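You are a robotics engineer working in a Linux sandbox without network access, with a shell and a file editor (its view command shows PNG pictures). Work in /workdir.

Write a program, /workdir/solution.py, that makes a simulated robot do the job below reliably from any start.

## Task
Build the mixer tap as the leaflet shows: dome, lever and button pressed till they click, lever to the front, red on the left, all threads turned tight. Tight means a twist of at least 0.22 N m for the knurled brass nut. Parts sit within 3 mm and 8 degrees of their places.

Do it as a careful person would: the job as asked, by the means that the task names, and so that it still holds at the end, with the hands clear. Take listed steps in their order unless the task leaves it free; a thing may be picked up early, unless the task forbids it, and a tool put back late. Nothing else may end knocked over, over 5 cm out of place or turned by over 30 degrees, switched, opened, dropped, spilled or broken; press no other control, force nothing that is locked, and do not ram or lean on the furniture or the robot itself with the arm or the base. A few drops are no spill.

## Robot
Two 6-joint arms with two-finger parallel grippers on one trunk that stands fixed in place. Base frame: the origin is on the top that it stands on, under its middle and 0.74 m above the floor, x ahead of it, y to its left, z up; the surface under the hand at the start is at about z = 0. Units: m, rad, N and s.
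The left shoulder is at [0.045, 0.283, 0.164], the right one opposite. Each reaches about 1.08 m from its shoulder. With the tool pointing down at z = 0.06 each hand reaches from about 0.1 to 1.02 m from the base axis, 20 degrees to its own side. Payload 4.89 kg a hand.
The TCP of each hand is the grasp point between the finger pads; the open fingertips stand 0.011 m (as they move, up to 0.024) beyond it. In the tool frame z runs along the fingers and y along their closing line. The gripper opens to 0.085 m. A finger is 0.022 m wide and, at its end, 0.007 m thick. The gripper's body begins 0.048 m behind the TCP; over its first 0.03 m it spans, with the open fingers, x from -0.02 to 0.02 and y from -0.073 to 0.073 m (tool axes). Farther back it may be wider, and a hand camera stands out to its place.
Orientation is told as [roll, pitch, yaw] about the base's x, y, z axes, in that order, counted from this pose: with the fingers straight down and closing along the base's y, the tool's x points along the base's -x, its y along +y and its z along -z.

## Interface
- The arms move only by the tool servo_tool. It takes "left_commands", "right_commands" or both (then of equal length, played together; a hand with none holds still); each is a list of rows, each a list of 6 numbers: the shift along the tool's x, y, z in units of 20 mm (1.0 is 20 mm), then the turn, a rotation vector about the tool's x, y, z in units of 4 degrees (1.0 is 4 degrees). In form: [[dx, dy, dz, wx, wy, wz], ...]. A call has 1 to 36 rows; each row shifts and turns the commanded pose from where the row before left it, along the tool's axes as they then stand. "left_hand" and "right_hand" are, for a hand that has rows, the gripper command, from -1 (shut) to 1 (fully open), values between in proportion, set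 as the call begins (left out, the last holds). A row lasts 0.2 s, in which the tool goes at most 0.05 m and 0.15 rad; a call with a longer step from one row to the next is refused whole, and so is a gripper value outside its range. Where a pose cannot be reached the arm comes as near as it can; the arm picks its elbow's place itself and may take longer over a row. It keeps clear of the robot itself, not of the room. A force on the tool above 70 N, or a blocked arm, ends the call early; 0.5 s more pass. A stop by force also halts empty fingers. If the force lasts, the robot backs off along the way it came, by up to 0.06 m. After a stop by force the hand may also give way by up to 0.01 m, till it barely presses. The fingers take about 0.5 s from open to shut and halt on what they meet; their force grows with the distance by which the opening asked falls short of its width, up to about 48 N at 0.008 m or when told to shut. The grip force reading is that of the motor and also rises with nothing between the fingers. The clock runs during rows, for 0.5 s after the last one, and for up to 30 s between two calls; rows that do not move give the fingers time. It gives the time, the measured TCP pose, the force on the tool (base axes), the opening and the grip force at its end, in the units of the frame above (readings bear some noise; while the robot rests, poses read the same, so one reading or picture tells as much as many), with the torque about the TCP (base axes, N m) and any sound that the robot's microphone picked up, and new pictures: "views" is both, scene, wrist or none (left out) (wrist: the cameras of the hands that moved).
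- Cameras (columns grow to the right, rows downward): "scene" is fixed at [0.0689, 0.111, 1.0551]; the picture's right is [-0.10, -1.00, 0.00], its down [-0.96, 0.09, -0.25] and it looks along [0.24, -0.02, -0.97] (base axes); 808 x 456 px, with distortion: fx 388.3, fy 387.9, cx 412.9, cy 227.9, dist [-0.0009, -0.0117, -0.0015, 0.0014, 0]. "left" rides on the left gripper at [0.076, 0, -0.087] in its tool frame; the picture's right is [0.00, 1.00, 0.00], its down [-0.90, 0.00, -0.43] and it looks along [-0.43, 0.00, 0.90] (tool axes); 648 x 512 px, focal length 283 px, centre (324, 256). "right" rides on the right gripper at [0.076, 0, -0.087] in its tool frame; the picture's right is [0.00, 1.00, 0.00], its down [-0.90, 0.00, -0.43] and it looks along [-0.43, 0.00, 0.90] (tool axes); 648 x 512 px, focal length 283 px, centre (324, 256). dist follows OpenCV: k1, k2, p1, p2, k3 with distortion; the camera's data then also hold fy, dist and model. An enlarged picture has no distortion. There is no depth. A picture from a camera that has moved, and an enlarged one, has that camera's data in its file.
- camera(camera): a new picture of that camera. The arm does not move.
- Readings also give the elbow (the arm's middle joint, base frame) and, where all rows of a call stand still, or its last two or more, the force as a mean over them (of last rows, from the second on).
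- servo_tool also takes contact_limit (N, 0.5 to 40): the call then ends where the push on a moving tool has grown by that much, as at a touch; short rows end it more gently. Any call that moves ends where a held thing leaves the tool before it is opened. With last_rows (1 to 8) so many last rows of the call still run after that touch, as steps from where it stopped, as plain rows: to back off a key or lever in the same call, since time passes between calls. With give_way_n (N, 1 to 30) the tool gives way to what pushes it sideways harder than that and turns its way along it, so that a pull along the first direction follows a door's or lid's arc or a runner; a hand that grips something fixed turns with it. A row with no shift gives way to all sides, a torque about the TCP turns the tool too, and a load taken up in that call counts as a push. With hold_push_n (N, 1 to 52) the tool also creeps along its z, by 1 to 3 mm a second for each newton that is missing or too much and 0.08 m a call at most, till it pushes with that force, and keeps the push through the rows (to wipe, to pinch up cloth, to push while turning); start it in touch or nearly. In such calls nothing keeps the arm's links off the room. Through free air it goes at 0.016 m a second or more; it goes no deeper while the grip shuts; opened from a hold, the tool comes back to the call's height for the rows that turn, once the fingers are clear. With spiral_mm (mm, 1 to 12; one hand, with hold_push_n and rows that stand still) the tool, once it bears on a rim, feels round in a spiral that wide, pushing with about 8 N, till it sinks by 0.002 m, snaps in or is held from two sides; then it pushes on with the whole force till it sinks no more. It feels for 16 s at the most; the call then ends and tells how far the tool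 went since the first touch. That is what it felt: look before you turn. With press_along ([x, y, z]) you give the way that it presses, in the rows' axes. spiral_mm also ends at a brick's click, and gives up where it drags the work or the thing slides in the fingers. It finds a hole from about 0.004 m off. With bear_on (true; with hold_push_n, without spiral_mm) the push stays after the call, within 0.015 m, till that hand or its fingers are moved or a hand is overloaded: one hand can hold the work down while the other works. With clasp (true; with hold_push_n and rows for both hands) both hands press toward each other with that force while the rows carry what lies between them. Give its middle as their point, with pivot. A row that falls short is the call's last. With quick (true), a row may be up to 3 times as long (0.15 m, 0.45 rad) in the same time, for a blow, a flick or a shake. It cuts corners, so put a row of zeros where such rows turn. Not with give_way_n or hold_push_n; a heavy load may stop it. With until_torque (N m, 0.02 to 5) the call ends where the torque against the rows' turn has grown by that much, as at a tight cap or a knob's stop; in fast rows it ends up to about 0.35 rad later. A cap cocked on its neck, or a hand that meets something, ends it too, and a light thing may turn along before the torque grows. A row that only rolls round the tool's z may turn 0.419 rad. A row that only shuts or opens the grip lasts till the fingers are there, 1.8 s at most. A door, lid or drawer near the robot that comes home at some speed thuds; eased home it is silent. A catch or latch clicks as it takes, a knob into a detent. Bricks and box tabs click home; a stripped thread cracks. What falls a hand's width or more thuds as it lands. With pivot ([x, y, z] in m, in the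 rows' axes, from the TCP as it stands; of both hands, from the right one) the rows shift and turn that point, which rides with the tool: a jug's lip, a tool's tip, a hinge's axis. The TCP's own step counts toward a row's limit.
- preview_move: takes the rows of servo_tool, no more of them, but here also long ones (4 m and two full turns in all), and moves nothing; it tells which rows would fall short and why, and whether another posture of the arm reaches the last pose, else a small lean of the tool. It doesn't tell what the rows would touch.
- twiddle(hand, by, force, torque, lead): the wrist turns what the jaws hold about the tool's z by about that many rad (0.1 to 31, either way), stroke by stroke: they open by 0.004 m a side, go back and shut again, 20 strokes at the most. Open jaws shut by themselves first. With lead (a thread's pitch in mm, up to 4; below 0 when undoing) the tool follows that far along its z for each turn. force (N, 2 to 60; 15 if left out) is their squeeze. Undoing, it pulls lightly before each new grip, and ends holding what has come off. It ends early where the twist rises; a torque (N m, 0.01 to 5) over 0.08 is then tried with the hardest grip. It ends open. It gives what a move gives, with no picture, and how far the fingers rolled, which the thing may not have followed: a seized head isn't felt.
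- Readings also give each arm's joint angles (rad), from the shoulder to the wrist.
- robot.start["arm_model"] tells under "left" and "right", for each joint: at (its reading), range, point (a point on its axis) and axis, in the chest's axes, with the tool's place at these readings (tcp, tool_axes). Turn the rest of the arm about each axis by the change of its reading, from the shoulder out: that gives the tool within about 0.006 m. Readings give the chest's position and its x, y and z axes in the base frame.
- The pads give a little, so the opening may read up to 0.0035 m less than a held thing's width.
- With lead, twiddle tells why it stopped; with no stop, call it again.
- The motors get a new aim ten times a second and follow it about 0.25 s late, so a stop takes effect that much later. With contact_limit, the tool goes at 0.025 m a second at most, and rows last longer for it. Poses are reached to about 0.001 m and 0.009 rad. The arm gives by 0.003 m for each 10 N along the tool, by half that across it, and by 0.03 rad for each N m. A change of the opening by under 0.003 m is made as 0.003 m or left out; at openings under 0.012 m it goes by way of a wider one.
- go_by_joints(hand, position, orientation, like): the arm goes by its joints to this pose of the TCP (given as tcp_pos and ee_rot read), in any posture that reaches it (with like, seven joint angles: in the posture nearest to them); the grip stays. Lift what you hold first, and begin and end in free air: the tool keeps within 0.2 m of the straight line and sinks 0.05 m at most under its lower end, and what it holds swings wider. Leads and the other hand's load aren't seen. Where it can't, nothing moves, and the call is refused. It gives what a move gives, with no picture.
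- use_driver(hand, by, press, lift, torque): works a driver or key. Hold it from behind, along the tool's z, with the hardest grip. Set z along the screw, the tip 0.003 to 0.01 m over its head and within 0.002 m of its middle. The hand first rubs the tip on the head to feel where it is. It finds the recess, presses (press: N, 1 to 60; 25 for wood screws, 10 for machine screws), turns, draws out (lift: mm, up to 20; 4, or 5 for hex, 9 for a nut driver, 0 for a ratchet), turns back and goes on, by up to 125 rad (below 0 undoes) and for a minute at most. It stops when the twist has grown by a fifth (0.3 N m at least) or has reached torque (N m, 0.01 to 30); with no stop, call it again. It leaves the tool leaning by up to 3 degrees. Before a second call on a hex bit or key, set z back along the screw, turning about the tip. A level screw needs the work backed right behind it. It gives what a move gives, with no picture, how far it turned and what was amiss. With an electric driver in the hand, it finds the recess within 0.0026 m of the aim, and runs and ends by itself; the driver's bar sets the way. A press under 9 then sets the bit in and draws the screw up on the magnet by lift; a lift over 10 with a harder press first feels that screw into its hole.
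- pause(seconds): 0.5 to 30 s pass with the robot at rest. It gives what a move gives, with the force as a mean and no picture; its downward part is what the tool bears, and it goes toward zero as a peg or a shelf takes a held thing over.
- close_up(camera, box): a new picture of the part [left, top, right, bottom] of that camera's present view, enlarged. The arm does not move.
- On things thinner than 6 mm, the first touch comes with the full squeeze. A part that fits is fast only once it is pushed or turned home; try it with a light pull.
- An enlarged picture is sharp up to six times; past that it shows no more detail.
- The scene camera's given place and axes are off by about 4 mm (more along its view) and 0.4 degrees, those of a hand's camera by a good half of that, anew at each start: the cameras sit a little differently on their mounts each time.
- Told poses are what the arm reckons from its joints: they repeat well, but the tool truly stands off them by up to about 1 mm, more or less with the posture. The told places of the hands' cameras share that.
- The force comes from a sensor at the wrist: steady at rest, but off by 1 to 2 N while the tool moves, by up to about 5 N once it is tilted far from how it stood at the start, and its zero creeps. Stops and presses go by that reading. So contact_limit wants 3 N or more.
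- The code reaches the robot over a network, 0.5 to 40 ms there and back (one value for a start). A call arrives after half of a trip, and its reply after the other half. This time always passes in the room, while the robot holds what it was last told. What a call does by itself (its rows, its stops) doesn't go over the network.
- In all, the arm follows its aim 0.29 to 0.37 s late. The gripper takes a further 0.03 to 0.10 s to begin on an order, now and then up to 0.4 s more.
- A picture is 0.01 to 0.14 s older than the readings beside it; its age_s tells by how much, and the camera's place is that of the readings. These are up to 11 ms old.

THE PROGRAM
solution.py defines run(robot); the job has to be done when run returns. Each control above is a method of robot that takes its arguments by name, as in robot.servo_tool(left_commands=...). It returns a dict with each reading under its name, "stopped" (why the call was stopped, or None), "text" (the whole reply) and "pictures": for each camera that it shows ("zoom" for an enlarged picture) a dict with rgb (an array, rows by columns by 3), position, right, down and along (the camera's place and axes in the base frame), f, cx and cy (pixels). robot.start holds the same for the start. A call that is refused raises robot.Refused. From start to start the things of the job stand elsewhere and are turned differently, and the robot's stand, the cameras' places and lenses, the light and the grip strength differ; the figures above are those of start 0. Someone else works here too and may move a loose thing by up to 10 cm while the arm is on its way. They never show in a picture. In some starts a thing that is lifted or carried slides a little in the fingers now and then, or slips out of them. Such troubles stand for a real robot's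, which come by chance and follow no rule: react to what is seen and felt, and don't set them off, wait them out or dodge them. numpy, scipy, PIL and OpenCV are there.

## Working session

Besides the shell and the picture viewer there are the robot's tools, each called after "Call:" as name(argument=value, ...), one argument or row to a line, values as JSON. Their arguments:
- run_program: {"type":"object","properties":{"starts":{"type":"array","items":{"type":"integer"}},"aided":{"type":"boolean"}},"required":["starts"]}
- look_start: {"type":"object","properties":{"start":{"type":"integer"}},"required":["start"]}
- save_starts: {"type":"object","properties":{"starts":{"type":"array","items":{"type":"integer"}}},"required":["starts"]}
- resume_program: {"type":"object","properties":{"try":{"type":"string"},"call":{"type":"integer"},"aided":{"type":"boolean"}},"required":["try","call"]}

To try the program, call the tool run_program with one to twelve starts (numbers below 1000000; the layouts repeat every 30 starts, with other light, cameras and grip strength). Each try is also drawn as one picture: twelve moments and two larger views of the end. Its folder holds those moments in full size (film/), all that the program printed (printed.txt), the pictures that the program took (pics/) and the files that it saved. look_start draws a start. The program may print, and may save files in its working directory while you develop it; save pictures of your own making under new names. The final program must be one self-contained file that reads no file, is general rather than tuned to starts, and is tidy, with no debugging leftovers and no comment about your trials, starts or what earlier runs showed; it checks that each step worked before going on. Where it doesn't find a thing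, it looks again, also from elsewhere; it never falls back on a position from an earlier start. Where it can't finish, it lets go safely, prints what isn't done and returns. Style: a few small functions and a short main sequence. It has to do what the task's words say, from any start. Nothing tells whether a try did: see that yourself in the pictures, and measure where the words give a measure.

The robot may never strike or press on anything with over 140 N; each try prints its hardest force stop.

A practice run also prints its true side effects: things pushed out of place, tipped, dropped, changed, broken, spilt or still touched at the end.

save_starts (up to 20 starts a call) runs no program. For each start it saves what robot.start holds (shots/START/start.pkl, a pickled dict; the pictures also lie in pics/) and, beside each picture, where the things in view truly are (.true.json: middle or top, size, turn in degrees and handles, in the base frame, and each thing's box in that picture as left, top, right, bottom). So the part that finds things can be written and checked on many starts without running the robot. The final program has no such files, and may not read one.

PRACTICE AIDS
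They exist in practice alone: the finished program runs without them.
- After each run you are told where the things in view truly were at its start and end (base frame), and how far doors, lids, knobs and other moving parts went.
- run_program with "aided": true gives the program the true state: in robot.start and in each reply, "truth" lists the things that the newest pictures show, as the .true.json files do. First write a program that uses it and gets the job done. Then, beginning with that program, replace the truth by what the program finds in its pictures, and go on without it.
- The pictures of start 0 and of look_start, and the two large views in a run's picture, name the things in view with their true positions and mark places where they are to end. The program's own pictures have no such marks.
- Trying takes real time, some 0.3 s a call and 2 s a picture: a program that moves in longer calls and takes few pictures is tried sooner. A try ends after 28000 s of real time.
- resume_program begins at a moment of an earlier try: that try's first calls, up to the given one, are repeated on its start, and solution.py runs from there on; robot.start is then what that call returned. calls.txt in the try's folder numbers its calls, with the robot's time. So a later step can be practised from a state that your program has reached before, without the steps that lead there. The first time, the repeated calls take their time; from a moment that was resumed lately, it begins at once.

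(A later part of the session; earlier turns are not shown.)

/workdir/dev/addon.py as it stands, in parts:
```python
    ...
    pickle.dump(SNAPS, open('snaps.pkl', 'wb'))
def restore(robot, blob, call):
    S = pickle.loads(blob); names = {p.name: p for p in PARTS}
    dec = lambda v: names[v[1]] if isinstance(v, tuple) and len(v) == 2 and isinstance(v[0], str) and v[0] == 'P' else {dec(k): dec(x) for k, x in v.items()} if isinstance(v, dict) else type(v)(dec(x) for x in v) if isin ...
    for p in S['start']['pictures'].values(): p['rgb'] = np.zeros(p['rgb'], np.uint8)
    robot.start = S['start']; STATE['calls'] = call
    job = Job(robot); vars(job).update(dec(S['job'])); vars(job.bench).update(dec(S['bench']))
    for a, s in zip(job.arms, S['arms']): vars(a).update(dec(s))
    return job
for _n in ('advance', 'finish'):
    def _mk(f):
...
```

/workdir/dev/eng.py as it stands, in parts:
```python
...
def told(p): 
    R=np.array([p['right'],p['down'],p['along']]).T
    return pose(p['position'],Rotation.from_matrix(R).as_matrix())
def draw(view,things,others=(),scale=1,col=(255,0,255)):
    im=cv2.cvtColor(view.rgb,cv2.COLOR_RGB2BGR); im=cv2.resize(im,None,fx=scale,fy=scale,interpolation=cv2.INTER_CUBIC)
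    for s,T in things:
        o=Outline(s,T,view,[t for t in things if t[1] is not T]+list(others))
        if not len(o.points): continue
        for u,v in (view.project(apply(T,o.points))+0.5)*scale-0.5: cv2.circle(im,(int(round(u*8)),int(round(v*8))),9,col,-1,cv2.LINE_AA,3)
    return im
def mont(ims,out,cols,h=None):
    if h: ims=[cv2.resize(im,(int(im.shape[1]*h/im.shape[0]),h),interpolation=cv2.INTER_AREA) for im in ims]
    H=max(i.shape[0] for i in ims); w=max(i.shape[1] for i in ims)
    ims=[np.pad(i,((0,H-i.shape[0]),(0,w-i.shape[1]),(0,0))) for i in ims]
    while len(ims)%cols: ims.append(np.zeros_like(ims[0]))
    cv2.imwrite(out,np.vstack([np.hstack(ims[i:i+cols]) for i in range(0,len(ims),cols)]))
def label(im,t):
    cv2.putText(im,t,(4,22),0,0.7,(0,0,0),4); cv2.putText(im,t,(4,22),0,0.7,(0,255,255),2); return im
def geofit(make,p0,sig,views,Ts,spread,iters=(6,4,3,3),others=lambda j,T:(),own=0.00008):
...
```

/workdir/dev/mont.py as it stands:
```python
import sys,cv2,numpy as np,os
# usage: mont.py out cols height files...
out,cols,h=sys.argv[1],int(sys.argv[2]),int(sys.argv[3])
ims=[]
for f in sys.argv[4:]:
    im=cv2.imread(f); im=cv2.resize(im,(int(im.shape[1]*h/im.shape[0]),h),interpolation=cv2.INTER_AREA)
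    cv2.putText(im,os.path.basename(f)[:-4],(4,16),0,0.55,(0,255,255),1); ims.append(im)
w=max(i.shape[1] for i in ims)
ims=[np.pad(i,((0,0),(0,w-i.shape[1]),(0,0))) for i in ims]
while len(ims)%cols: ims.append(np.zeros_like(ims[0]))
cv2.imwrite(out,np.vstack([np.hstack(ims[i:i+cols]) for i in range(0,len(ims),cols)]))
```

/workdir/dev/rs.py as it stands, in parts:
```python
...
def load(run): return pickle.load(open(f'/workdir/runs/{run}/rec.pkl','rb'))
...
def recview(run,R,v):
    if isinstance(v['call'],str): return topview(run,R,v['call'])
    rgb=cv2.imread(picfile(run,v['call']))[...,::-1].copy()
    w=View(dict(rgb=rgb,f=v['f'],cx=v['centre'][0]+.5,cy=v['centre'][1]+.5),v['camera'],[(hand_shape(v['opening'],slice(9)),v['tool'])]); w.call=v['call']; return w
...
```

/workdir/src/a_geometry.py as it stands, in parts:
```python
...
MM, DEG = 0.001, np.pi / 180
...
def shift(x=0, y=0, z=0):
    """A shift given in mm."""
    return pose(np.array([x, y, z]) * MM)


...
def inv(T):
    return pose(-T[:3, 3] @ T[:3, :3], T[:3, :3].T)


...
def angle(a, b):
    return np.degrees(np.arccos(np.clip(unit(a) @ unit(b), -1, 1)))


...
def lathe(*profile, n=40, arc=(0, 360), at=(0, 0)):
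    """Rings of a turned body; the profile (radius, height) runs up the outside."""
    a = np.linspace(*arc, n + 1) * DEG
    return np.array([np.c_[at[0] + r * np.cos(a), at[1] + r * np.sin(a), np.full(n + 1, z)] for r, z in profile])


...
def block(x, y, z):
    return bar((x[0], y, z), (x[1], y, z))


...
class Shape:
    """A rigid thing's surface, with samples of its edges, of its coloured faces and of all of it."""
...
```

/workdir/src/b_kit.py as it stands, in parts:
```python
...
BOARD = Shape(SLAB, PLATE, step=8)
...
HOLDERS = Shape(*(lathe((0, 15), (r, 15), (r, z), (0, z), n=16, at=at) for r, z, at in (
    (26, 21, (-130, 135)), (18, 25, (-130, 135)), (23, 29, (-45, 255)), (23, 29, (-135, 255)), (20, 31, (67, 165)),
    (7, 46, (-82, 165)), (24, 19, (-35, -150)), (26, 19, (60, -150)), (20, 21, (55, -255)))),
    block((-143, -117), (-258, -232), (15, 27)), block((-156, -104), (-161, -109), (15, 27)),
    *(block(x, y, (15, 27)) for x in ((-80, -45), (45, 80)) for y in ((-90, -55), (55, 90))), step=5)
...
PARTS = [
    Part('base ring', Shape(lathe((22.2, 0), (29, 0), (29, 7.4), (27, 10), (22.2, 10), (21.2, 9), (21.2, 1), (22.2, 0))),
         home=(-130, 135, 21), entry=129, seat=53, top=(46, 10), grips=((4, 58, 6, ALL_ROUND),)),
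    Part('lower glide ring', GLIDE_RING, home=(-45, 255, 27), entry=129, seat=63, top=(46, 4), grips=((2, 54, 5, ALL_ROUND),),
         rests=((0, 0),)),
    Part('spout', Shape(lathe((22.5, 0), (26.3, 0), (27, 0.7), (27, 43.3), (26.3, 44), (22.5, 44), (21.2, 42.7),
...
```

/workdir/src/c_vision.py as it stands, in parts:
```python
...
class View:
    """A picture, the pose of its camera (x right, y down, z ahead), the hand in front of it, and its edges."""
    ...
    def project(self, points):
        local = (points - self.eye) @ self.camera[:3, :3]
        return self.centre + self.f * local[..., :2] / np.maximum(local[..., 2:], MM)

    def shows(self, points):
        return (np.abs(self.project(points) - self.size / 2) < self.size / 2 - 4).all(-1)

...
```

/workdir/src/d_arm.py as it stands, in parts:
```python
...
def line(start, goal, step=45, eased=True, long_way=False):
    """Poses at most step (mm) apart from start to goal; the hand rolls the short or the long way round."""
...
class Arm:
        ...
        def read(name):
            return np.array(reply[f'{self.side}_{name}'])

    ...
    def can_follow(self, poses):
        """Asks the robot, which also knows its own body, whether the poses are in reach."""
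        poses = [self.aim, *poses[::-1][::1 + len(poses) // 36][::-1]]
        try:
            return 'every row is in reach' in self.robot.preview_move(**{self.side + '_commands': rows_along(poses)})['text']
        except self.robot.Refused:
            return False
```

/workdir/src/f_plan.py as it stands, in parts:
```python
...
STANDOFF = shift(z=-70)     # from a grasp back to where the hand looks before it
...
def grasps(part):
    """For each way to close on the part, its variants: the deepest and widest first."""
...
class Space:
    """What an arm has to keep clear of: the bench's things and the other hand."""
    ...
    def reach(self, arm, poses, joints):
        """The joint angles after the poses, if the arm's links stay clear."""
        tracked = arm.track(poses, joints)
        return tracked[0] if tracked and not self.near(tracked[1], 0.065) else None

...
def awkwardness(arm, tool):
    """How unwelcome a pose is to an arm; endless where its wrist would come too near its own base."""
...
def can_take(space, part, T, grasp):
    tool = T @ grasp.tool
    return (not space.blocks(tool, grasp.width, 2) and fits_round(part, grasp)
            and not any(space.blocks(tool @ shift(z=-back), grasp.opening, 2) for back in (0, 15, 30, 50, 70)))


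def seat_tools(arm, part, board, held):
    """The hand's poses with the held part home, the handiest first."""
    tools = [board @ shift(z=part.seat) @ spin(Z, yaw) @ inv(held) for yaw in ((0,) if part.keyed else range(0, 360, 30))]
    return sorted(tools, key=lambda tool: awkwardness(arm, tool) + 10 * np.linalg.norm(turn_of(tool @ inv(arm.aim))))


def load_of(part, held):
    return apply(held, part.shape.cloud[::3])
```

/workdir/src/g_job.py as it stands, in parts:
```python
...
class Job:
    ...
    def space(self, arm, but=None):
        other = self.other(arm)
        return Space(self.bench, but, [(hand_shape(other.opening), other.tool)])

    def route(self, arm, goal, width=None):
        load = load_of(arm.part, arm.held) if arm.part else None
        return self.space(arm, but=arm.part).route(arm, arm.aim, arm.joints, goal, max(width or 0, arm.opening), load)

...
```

```bash
cd /workdir; cat > dev/off.py <<'E'
# offline: the whole program with a fake robot that moves perfectly and sees nothing
import pickle,sys,time,glob,json,os
for f in sorted(glob.glob('/workdir/src/*.py')): exec(open(f).read())
np.set_printoptions(suppress=True,linewidth=200,precision=2)
BYNAME={p.name:p for p in PARTS}
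class Fake:
    class Refused(Exception): pass
    def preview_move(self,**k): return dict(text='every row is in reach')
STATE={}
src=open('/workdir/dev/addon.py').read(); exec(src[src.index('def restore'):src.index("for _n in ('advance'")])
def job_at(run,call):
    S=pickle.load(open(f'/workdir/runs/{run}/snaps.pkl','rb')); c=max(k for k in S if k<=call); return restore(Fake(),S[c],c)
def first_snap(run,call):
    return job_at(run,call)
E
cat > /tmp/t.py <<'E'
exec(open('/workdir/dev/off.py').read())
job=job_at('023_start6',229); part=BYNAME['button']; T=job.bench.places[part]; space=Space(job.bench,but=part)
print(T[:3,3])
import collections
C=collections.Counter()
for variants in grasps(part):
    for arm in job.arms:
        tool=T@variants[0].tool; lean=round(angle(tool[:3,2],-Z))
        if lean>=50: continue
        if awkwardness(arm,tool)==np.inf: C[arm.side,lean,'inf']+=1; continue
        g=next((g for g in variants if can_take(space,part,T,g)),None)
        if not g: C[arm.side,lean,'cant']+=1; continue
        r=job.route(arm,T@g.tool@STANDOFF,g.opening)
        if not r: C[arm.side,lean,'noroute']+=1; continue
        tool=T@g.tool; lifted=shift(z=35)@tool
        j=space.reach(arm,line(tool@STANDOFF,tool)+line(tool,lifted),r[1])
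        if j is None: C[arm.side,lean,'noin']+=1; continue
        held=inv(g.tool)
        goal = shift(z=part.entry - part.seat + 25) @ seat_tools(arm, part, job.bench.board, held)[0]
        C[arm.side,lean,'ok' if space.route(arm, lifted, j, goal, g.width, load_of(part, held)) else 'notap']+=1
for k in sorted(C): print(k,C[k])
E
time python /tmp/t.py
```

```text
Traceback (most recent call last):
  File "/tmp/t.py", line 2, in <module>
    job=job_at('023_start6',229); part=BYNAME['button']; T=job.bench.places[part]; space=Space(job.bench,but=part)
                                                           ~~~~~~~~~~~~~~~~^^^^^^
KeyError: Part(name='button', shape=<__main__.Shape object at 0x7f5e36929e50>, home=(-130, -245, 22), entry=169, seat=164, top=(0, 14), grips=((9, 18, 2.5, range(0, 360, 15)),), rests=((0, 0), (180, 0), (90, 0)), keyed=True, rolls=8, clicks=True, mate='lever')

real	0m0.699s
user	0m0.656s
sys	0m0.078s
```

```bash
cd /workdir; sed -i "s/^job=job_at('023_start6',229); part=BYNAME\['button'\]; T=job.bench.places\[part\]/job=job_at('023_start6',228); part=BYNAME['button']; T=job.bench.places[part]/" /tmp/t.py; time python /tmp/t.py
```

```text
[0.2  0.1  0.02]
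('left', 3, 'cant') 2
('left', 10, 'cant') 2
('left', 12, 'cant') 4
('left', 15, 'cant') 2
('left', 16, 'cant') 4
('left', 19, 'cant') 2
('left', 21, 'cant') 2
('left', 23, 'cant') 2
('left', 24, 'cant') 4
('left', 25, 'cant') 4
('left', 26, 'cant') 2
('left', 27, 'cant') 4
('left', 29, 'cant') 4
('left', 30, 'cant') 2
('left', 31, 'cant') 2
('left', 33, 'cant') 2
('left', 34, 'cant') 2
('left', 35, 'cant') 2
('left', 35, 'inf') 2
('left', 36, 'cant') 6
('left', 37, 'cant') 2
('left', 38, 'cant') 4
('left', 38, 'inf') 2
('left', 39, 'cant') 2
('left', 40, 'cant') 8
('left', 41, 'cant') 4
('left', 42, 'cant') 2
('left', 44, 'cant') 2
('left', 44, 'inf') 2
('left', 45, 'cant') 2
('left', 46, 'cant') 4
('left', 47, 'inf') 4
('left', 48, 'cant') 8
('left', 49, 'cant') 6
('left', 49, 'inf') 4
('right', 3, 'cant') 2
('right', 10, 'cant') 2
('right', 12, 'cant') 4
('right', 15, 'cant') 2
('right', 16, 'cant') 4
('right', 19, 'cant') 2
('right', 21, 'cant') 2
('right', 23, 'cant') 2
('right', 24, 'cant') 4
('right', 25, 'cant') 4
('right', 26, 'cant') 2
('right', 27, 'cant') 4
('right', 29, 'cant') 4
('right', 30, 'cant') 2
('right', 31, 'cant') 2
('right', 33, 'cant') 2
('right', 34, 'cant') 2
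('right', 35, 'cant') 4
('right', 36, 'cant') 6
('right', 37, 'cant') 2
('right', 38, 'cant') 6
('right', 39, 'cant') 2
('right', 40, 'cant') 8
('right', 41, 'cant') 4
('right', 42, 'cant') 2
('right', 44, 'cant') 4
('right', 45, 'cant') 2
('right', 46, 'cant') 4
('right', 47, 'cant') 4
('right', 48, 'cant') 8
('right', 49, 'cant') 10
real	0m0.672s
user	0m0.782s
sys	0m0.054s
```

```bash
cd /workdir; sed -i "s/T=job.bench.places\[part\]/T=job.bench.board@shift(*part.home)/; s/job_at('023_start6',228)/job_at('023_start6',229)/" /tmp/t.py; time python /tmp/t.py
```

```text
[ 0.21 -0.28  0.02]
('left', 0, 'noroute') 24
('left', 12, 'noroute') 48
('left', 24, 'noroute') 48
('left', 36, 'cant') 16
('left', 36, 'noin') 2
('left', 36, 'noroute') 26
('left', 36, 'ok') 4
('left', 48, 'cant') 48
('right', 0, 'inf') 24
('right', 12, 'inf') 26
('right', 12, 'noroute') 2
('right', 12, 'notap') 2
('right', 12, 'ok') 18
('right', 24, 'inf') 22
('right', 24, 'noin') 2
('right', 24, 'noroute') 2
('right', 24, 'notap') 2
('right', 24, 'ok') 20
('right', 36, 'cant') 8
('right', 36, 'inf') 18
('right', 36, 'noin') 2
('right', 36, 'noroute') 1
('right', 36, 'notap') 2
('right', 36, 'ok') 17
('right', 48, 'cant') 30
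('right', 48, 'inf') 18
real	1m12.838s
user	1m12.564s
sys	0m0.032s
```

```bash
cd /workdir; sed -n 225,236p runs/023_start6/calls.txt; grep -c . runs/023_start6/calls.txt;  grep -i refus runs/023_*/calls.txt | head -5; awk '/pick_up lever/{f=1} f' runs/023_start6/log.txt | grep -v "servo_tool" | head -40 | cut -c1-200; grep "fit button" runs/023_start6/log.txt | head -2 | cut -c1-200
```

```text
225 509.2 s servo_tool
226 510.1 s servo_tool
227 512.1 s servo_tool
228 512.1 s close_up
229 512.2 s close_up
230 516.4 s servo_tool
231 516.5 s camera
232 516.5 s close_up
233 516.6 s close_up
234 516.6 s close_up
235 516.7 s close_up
236 516.7 s close_up
315
[469s c197] pick_up lever
[473s c199] take right lever grasp [-0.   -0.   27.08] r[ 0. -0. 40.] open 56 b=True
[473s c201]   fit lever q=0.56  d=[-0.47 -0.56  0.45] dr=[ 0.15 -0.41 -0.42] mid [ 354.02 -285.52   37.41] yaw -0.4 tilt 0.4 TRUE [ 354. -285.   38.] yaw 0 tilt 0 pics [200, 201]
[480s c205] put_on right
[484s c209]   fit lever q=0.57 INHAND d=[ 0.57 -0.    0.11] dr=[ 0.19 -0.16  3.46] at [ 0.61  0.   27.04] pics [208, 209]
[484s c209]   fit lever q=0.51 INHAND d=[ 0.48 -0.1   0.16] dr=[-0.22 -0.34  2.06] at [ 0.53 -0.1  27.09] pics [208, 209]
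[484s c210]   fit cartridge q=0.93  d=[-0.21 -0.83  0.61] dr=[-0.04 -0.04  0.09] mid [333.6  -31.01 126.34] yaw -0.7 tilt 0.1 TRUE [333. -31. 126.] yaw -1 tilt 0 pics [210]
[495s c216] inspect right lever
[497s c219]   fit lever q=0.58  d=[ 0.49 -0.65  1.77] dr=[ 0.28 -0.97  0.04] mid [300.  -30.4 162.4] yaw -0.9 tilt 1.0 TRUE [299. -30. 164.] yaw 0 tilt 0 pics [218, 219]
[497s c219]   fit lever q=0.57  d=[ 0.44 -0.73 -0.09] dr=[ 0.15 -1.1  -0.01] mid [299.92 -30.41 162.45] yaw -0.9 tilt 1.1 TRUE [299. -30. 164.] yaw 0 tilt 0 pics [218, 219]
[497s c219]   -> proud 1.77
[497s c219] press right lever
[510s c226] inspect right lever
[512s c229]   fit lever q=0.58  d=[ 0.48 -0.68  0.36] dr=[ 0.49 -0.56  0.04] mid [300.11 -30.52 161.25] yaw -0.9 tilt 0.7 TRUE [299. -30. 163.] yaw 0 tilt 0 pics [228, 229]
[512s c229]   -> proud 0.36
[512s c229] pick_up button
[512s c229]   TROUBLE in pick_up no hand can get at it
[512s c229] survey
[524s c246]   search button q=0.44 mid [255.83 -12.55  25.83] yaw 104.3 tilt 74.8 TRUE [ 205. -275.   29.] yaw 0 tilt 0 5.0s
[524s c246] pick_up button
[524s c246]   TROUBLE in pick_up no hand can get at it
[524s c246] survey
[544s c263]   search button q=0.83 mid [396.76 125.68  18.6 ] yaw -49.5 tilt 149.5 TRUE [ 205. -275.   29.] yaw 0 tilt 0 5.8s
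[544s c263] pick_up button
[544s c263]   TROUBLE in pick_up no hand can get at it
[544s c263] survey
[563s c280]   search button q=0.80 mid [276.4  218.87  16.96] yaw -77.2 tilt 120.9 TRUE [ 205. -275.   29.] yaw 0 tilt 0 5.9s
[563s c280] pick_up button
[563s c280]   TROUBLE in pick_up no hand can get at it
[563s c280] survey
[580s c297]   search button q=0.54 mid [ 283.91 -112.43   27.53] yaw -4.3 tilt 106.5 TRUE [ 205. -275.   29.] yaw 0 tilt 0 4.7s
[580s c297] pick_up button
[580s c297]   TROUBLE in pick_up no hand can get at it
[580s c297] survey
[600s c314]   search button q=0.00 mid [277.31 221.76  13.59] yaw -65.2 tilt 136.6 TRUE [ 205. -275.   29.] yaw 0 tilt 0 4.2s
[600s c314] finish
[610s c315] cpu 95
[82s c42]   fit button q=0.15  d=[-1.03 -1.19 -2.78] dr=[ 0.1   0.18 -0.33] mid [ 204.14 -276.51   25.94] yaw -0.3 tilt 0.2 TRUE [ 205. -275.   29.] yaw 0 tilt 0 pics ['top27', 'top36']
```

```bash
cd /workdir; grep "search" runs/023_start6/log.txt | head -3 | cut -c1-160; python dev/mont.py /tmp/m.png 4 620 runs/023_start6/top27.png runs/023_start6/top36.png runs/023_start6/top231.png runs/023_start6/top240.png runs/023_start6/top248.png runs/023_start6/top257.png runs/023_start8/top27.png runs/023_start8/top36.png
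```

```text
[82s c42]   search spout q=0.77 mid [ 133.92 -130.84   27.91] yaw 73.7 tilt 24.1 TRUE [ 134. -132.   32.] yaw 73 tilt 23 13.7s
[82s c42]   search cartridge q=0.67 mid [184.87  23.52  44.67] yaw -156.6 tilt 0.5 TRUE [185.  24.  46.] yaw 203 tilt 0 5.9s
[82s c42]   search button q=0.81 mid [195.87  89.77  18.64] yaw -27.5 tilt 120.0 TRUE [ 205. -275.   29.] yaw 0 tilt 0 4.8s
```

View /tmp/m.png

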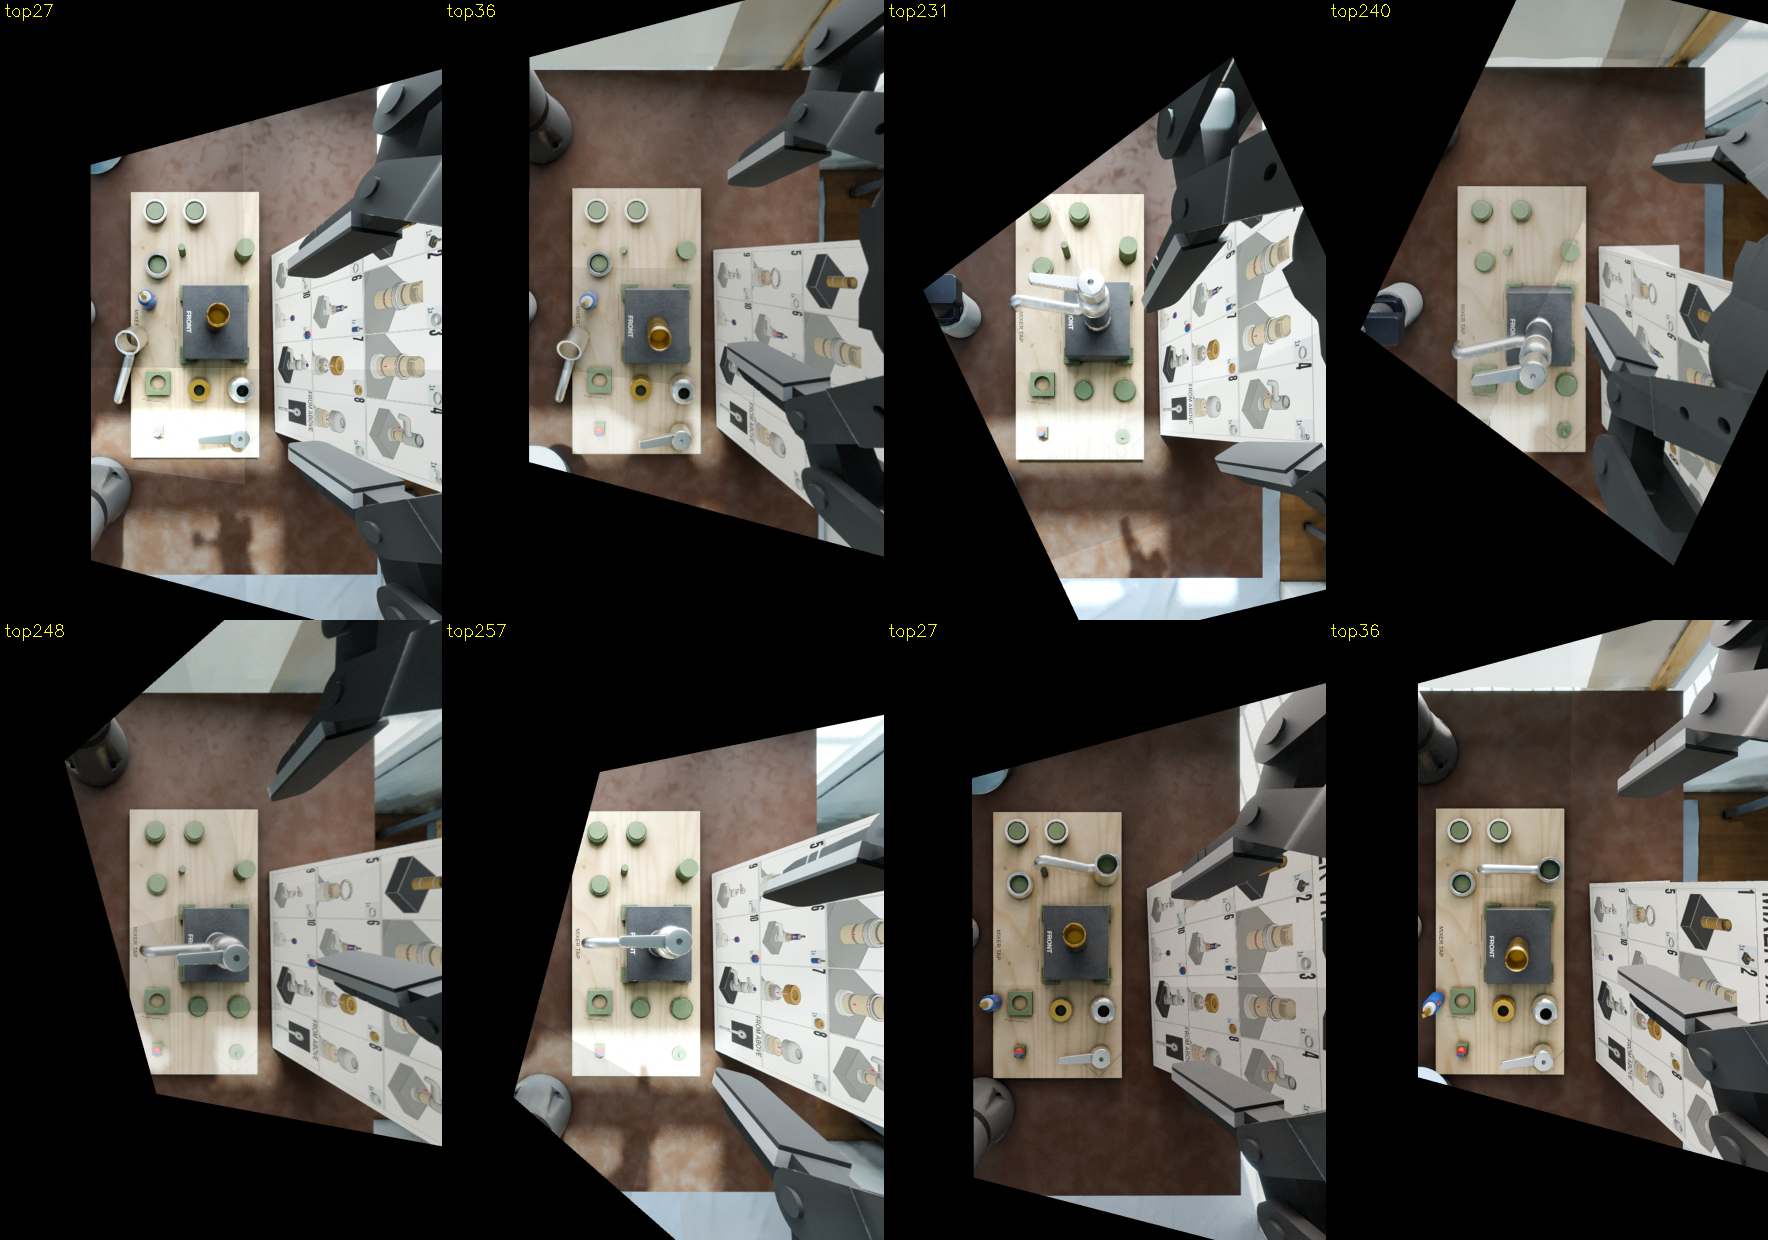

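```bash
cd /workdir; cat > /tmp/t.py <<'E'
exec(open('/workdir/dev/rs.py').read())
run='023_start9'; B,out=pickle.load(open(f'/workdir/runs/{run}/holders.pkl','rb'))
ims=[]
for name,P,v in out:
    w=recview(run,None,v); ims.append(label(draw(w,[(HOLDERS,B),(BOARD,B.copy())]),name))
mont(ims,'/tmp/m.png',6,250)
E
python /tmp/t.py
```

```text
(no output)
```

View /tmp/m.png

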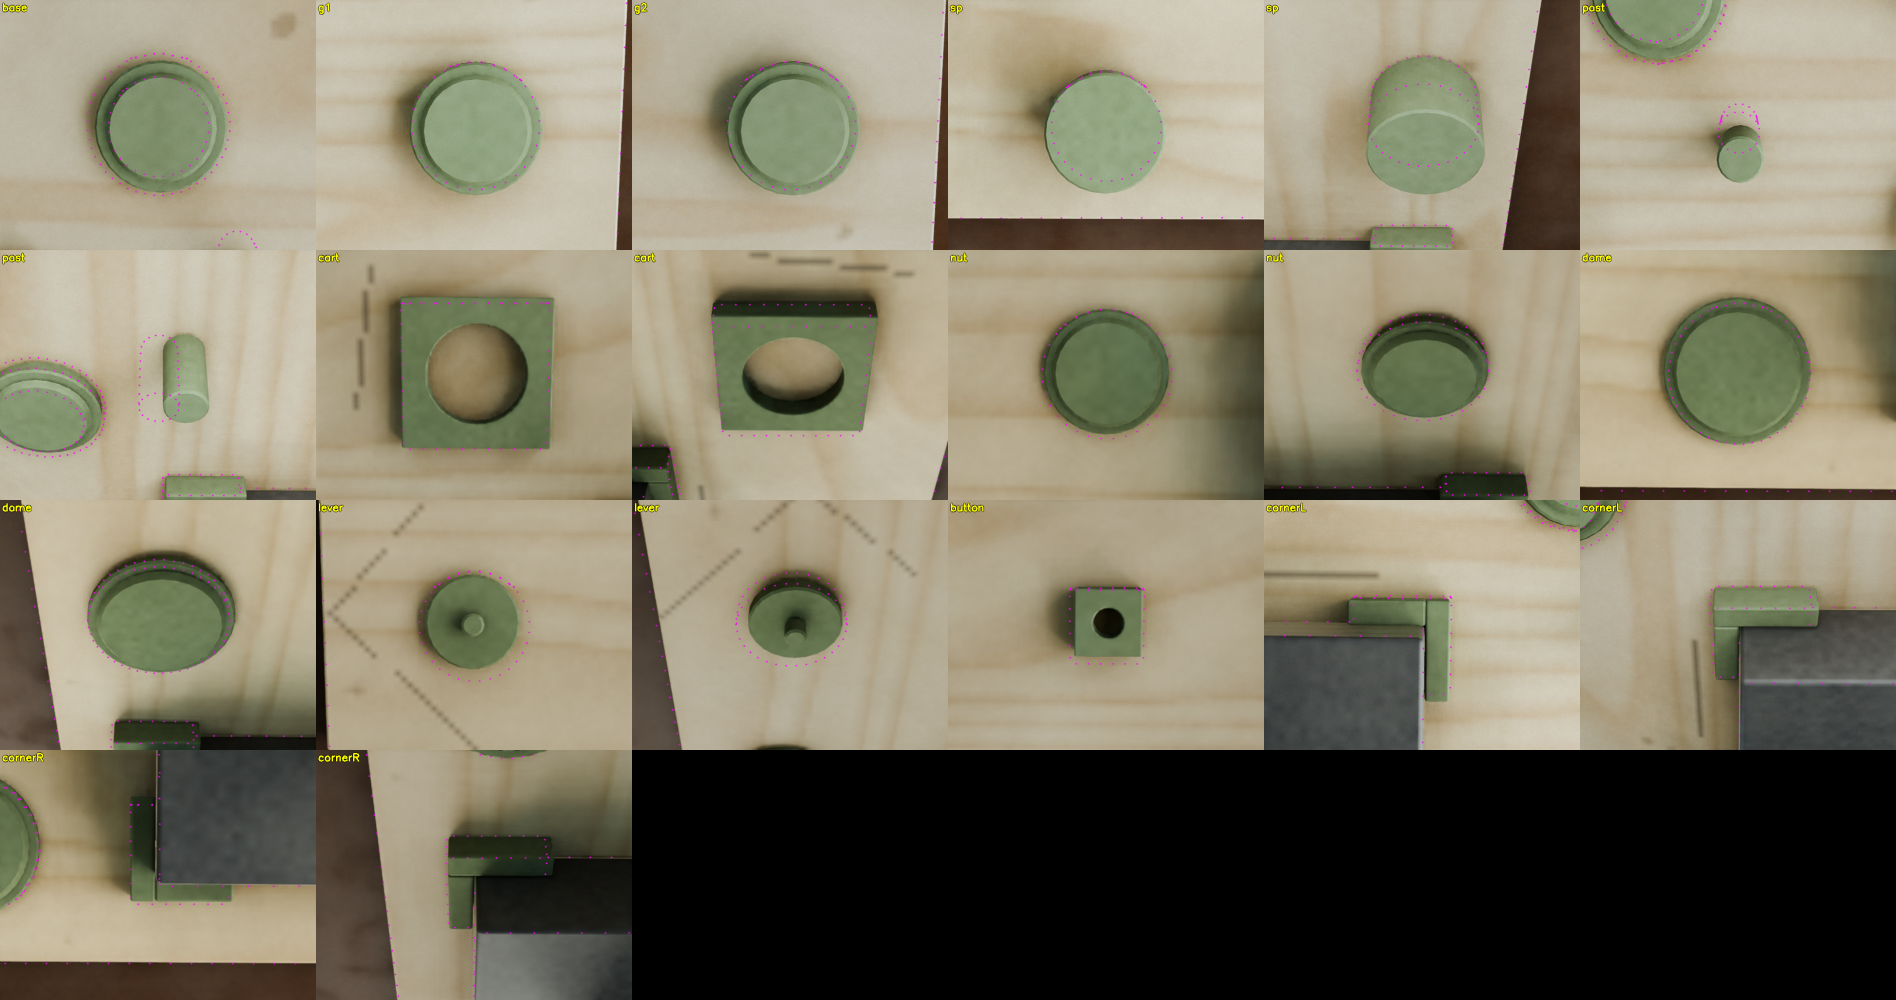

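```bash
cd /workdir; cat > /tmp/t.py <<'E'
exec(open('/workdir/dev/rs.py').read())
V={}
for n in (1,2,4,7,9,11):
    run=f'023_start{n}'; B,out=pickle.load(open(f'/workdir/runs/{run}/holders.pkl','rb'))
    for name,P,v in out: V.setdefault(name,[]).append((recview(run,None,v),B))
two=lambda r1,z1,r2,z2,x,y: Shape(lathe((0,15),(r1,15),(r1,z1),(r2,z1),(r2,z2),(0,z2),at=(x,y)))
one=lambda r,z,x,y: Shape(lathe((0,15),(r,15),(r,z),(0,z),at=(x,y)))
blk=lambda h,z,r,x,y: Shape(block((x-h,x+h),(y-h,y+h),(15,z)),lathe((r+.02,z),(r+.02,z+.02),(r,z+.02),(r,z),at=(x,y)))
C=dict(base=(two,(24,21,19.5,26,-130,135)),g1=(two,(23,27,19.5,32,-45,255)),g2=(two,(23,27,19.5,32,-135,255)),sp=(one,(20,45,67,165)),post=(one,(7,46,-73,165)),
 cart=(blk,(26,23,18,-130,-135)),nut=(two,(22.5,19,19,24,-35,-150)),dome=(two,(26.5,19,23.5,24,60,-150)),lever=(two,(17,21,3.8,29,55,-255)),button=(blk,(11.5,25,5.3,-130,-245)))
ims=[]
for k,(mk,p0) in C.items():
    make=lambda *p: mk(*(np.array(p)*1000))
    vs=[v for v,B in V[k]]; Ts=[B for v,B in V[k]]
    p,Ts=geofit(make,np.array(p0)*MM,[3*MM]*len(p0),vs,Ts,(0,0,0,0,0,0),iters=(25,18,12,8,5,4),own=0.0004)
    print(k,len(vs),(p*1000).round(1)); ims+=[label(draw(vs[i],[(make(*p),Ts[i])]),k) for i in (0,1)]
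mont(ims,'/tmp/m.png',7,200)
E
python /tmp/t.py
```

```text
base 9 [  24.    21.    19.8   25.7 -129.6  134.8]
g1 10 [ 22.9  27.   19.2  31.3 -44.9 256.3]
g2 6 [  23.5   27.    19.5   31.2 -134.2  255.6]
sp 12 [ 20.1  45.   67.3 165.1]
post 11 [  7.6  44.8 -73.1 166.8]
cart 11 [  27.3   22.9   18.4 -129.6 -135.5]
nut 12 [  23.    17.4   18.4   21.8  -35.3 -150.1]
dome 12 [  26.8   17.1   22.6   22.    59.6 -151.1]
lever 12 [  16.6   21.     3.6   28.7   54.3 -256. ]
button 7 [  11.9   26.5    5.4 -128.9 -245.5]
```

View /tmp/m.png

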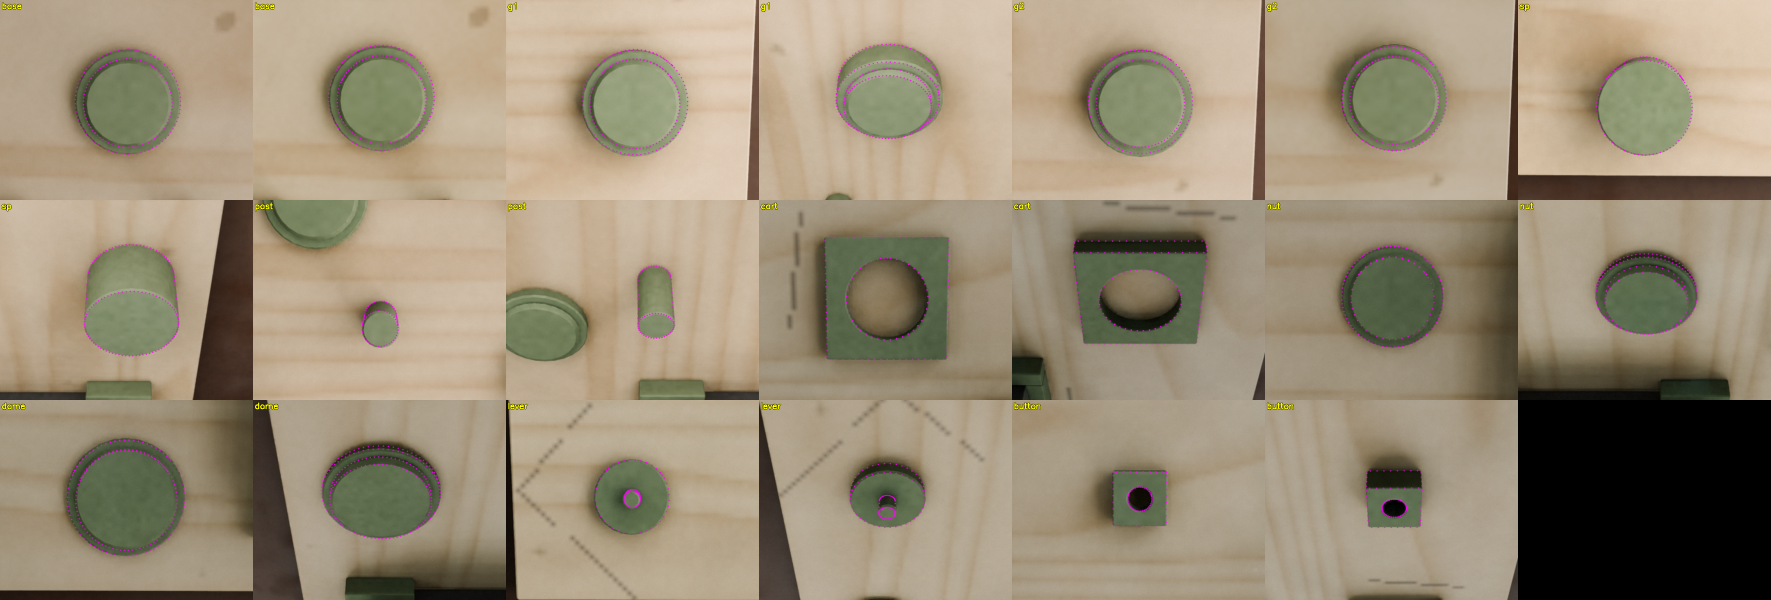

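```bash
cd /workdir; cat > /tmp/t.py <<'E'
exec(open('/workdir/dev/eng.py').read())
ims=[]
for n in (5,8,6,13,19,22):
    s=pickle.load(open(f'/workdir/shots/{n}/start.pkl','rb')); p=s['pictures']['scene']
    v=View(p,told(p),[]); im=cv2.cvtColor(p['rgb'],cv2.COLOR_RGB2BGR)
    by={5:.02,8:-.03,6:-.03,13:.02,19:.02,22:.02}[n]
    for x in np.arange(-0.6,0.61,0.2):
        P=np.array([(x,by+0.645,z) for z in np.arange(-0.74,0.8,0.04)]); P=P[v.shows(P)&((P-v.eye)@v.camera[:3,2]>0.05)]
        for u in v.project(P): cv2.circle(im,tuple(int(a) for a in u),2,(0,0,255) if abs(x)<.01 else (255,0,255) if x<0 else (255,128,0),-1)
    ims.append(label(im,str(n)))
mont(ims,'/tmp/m.png',2,400)
E
python /tmp/t.py
```

```text
(no output)
```

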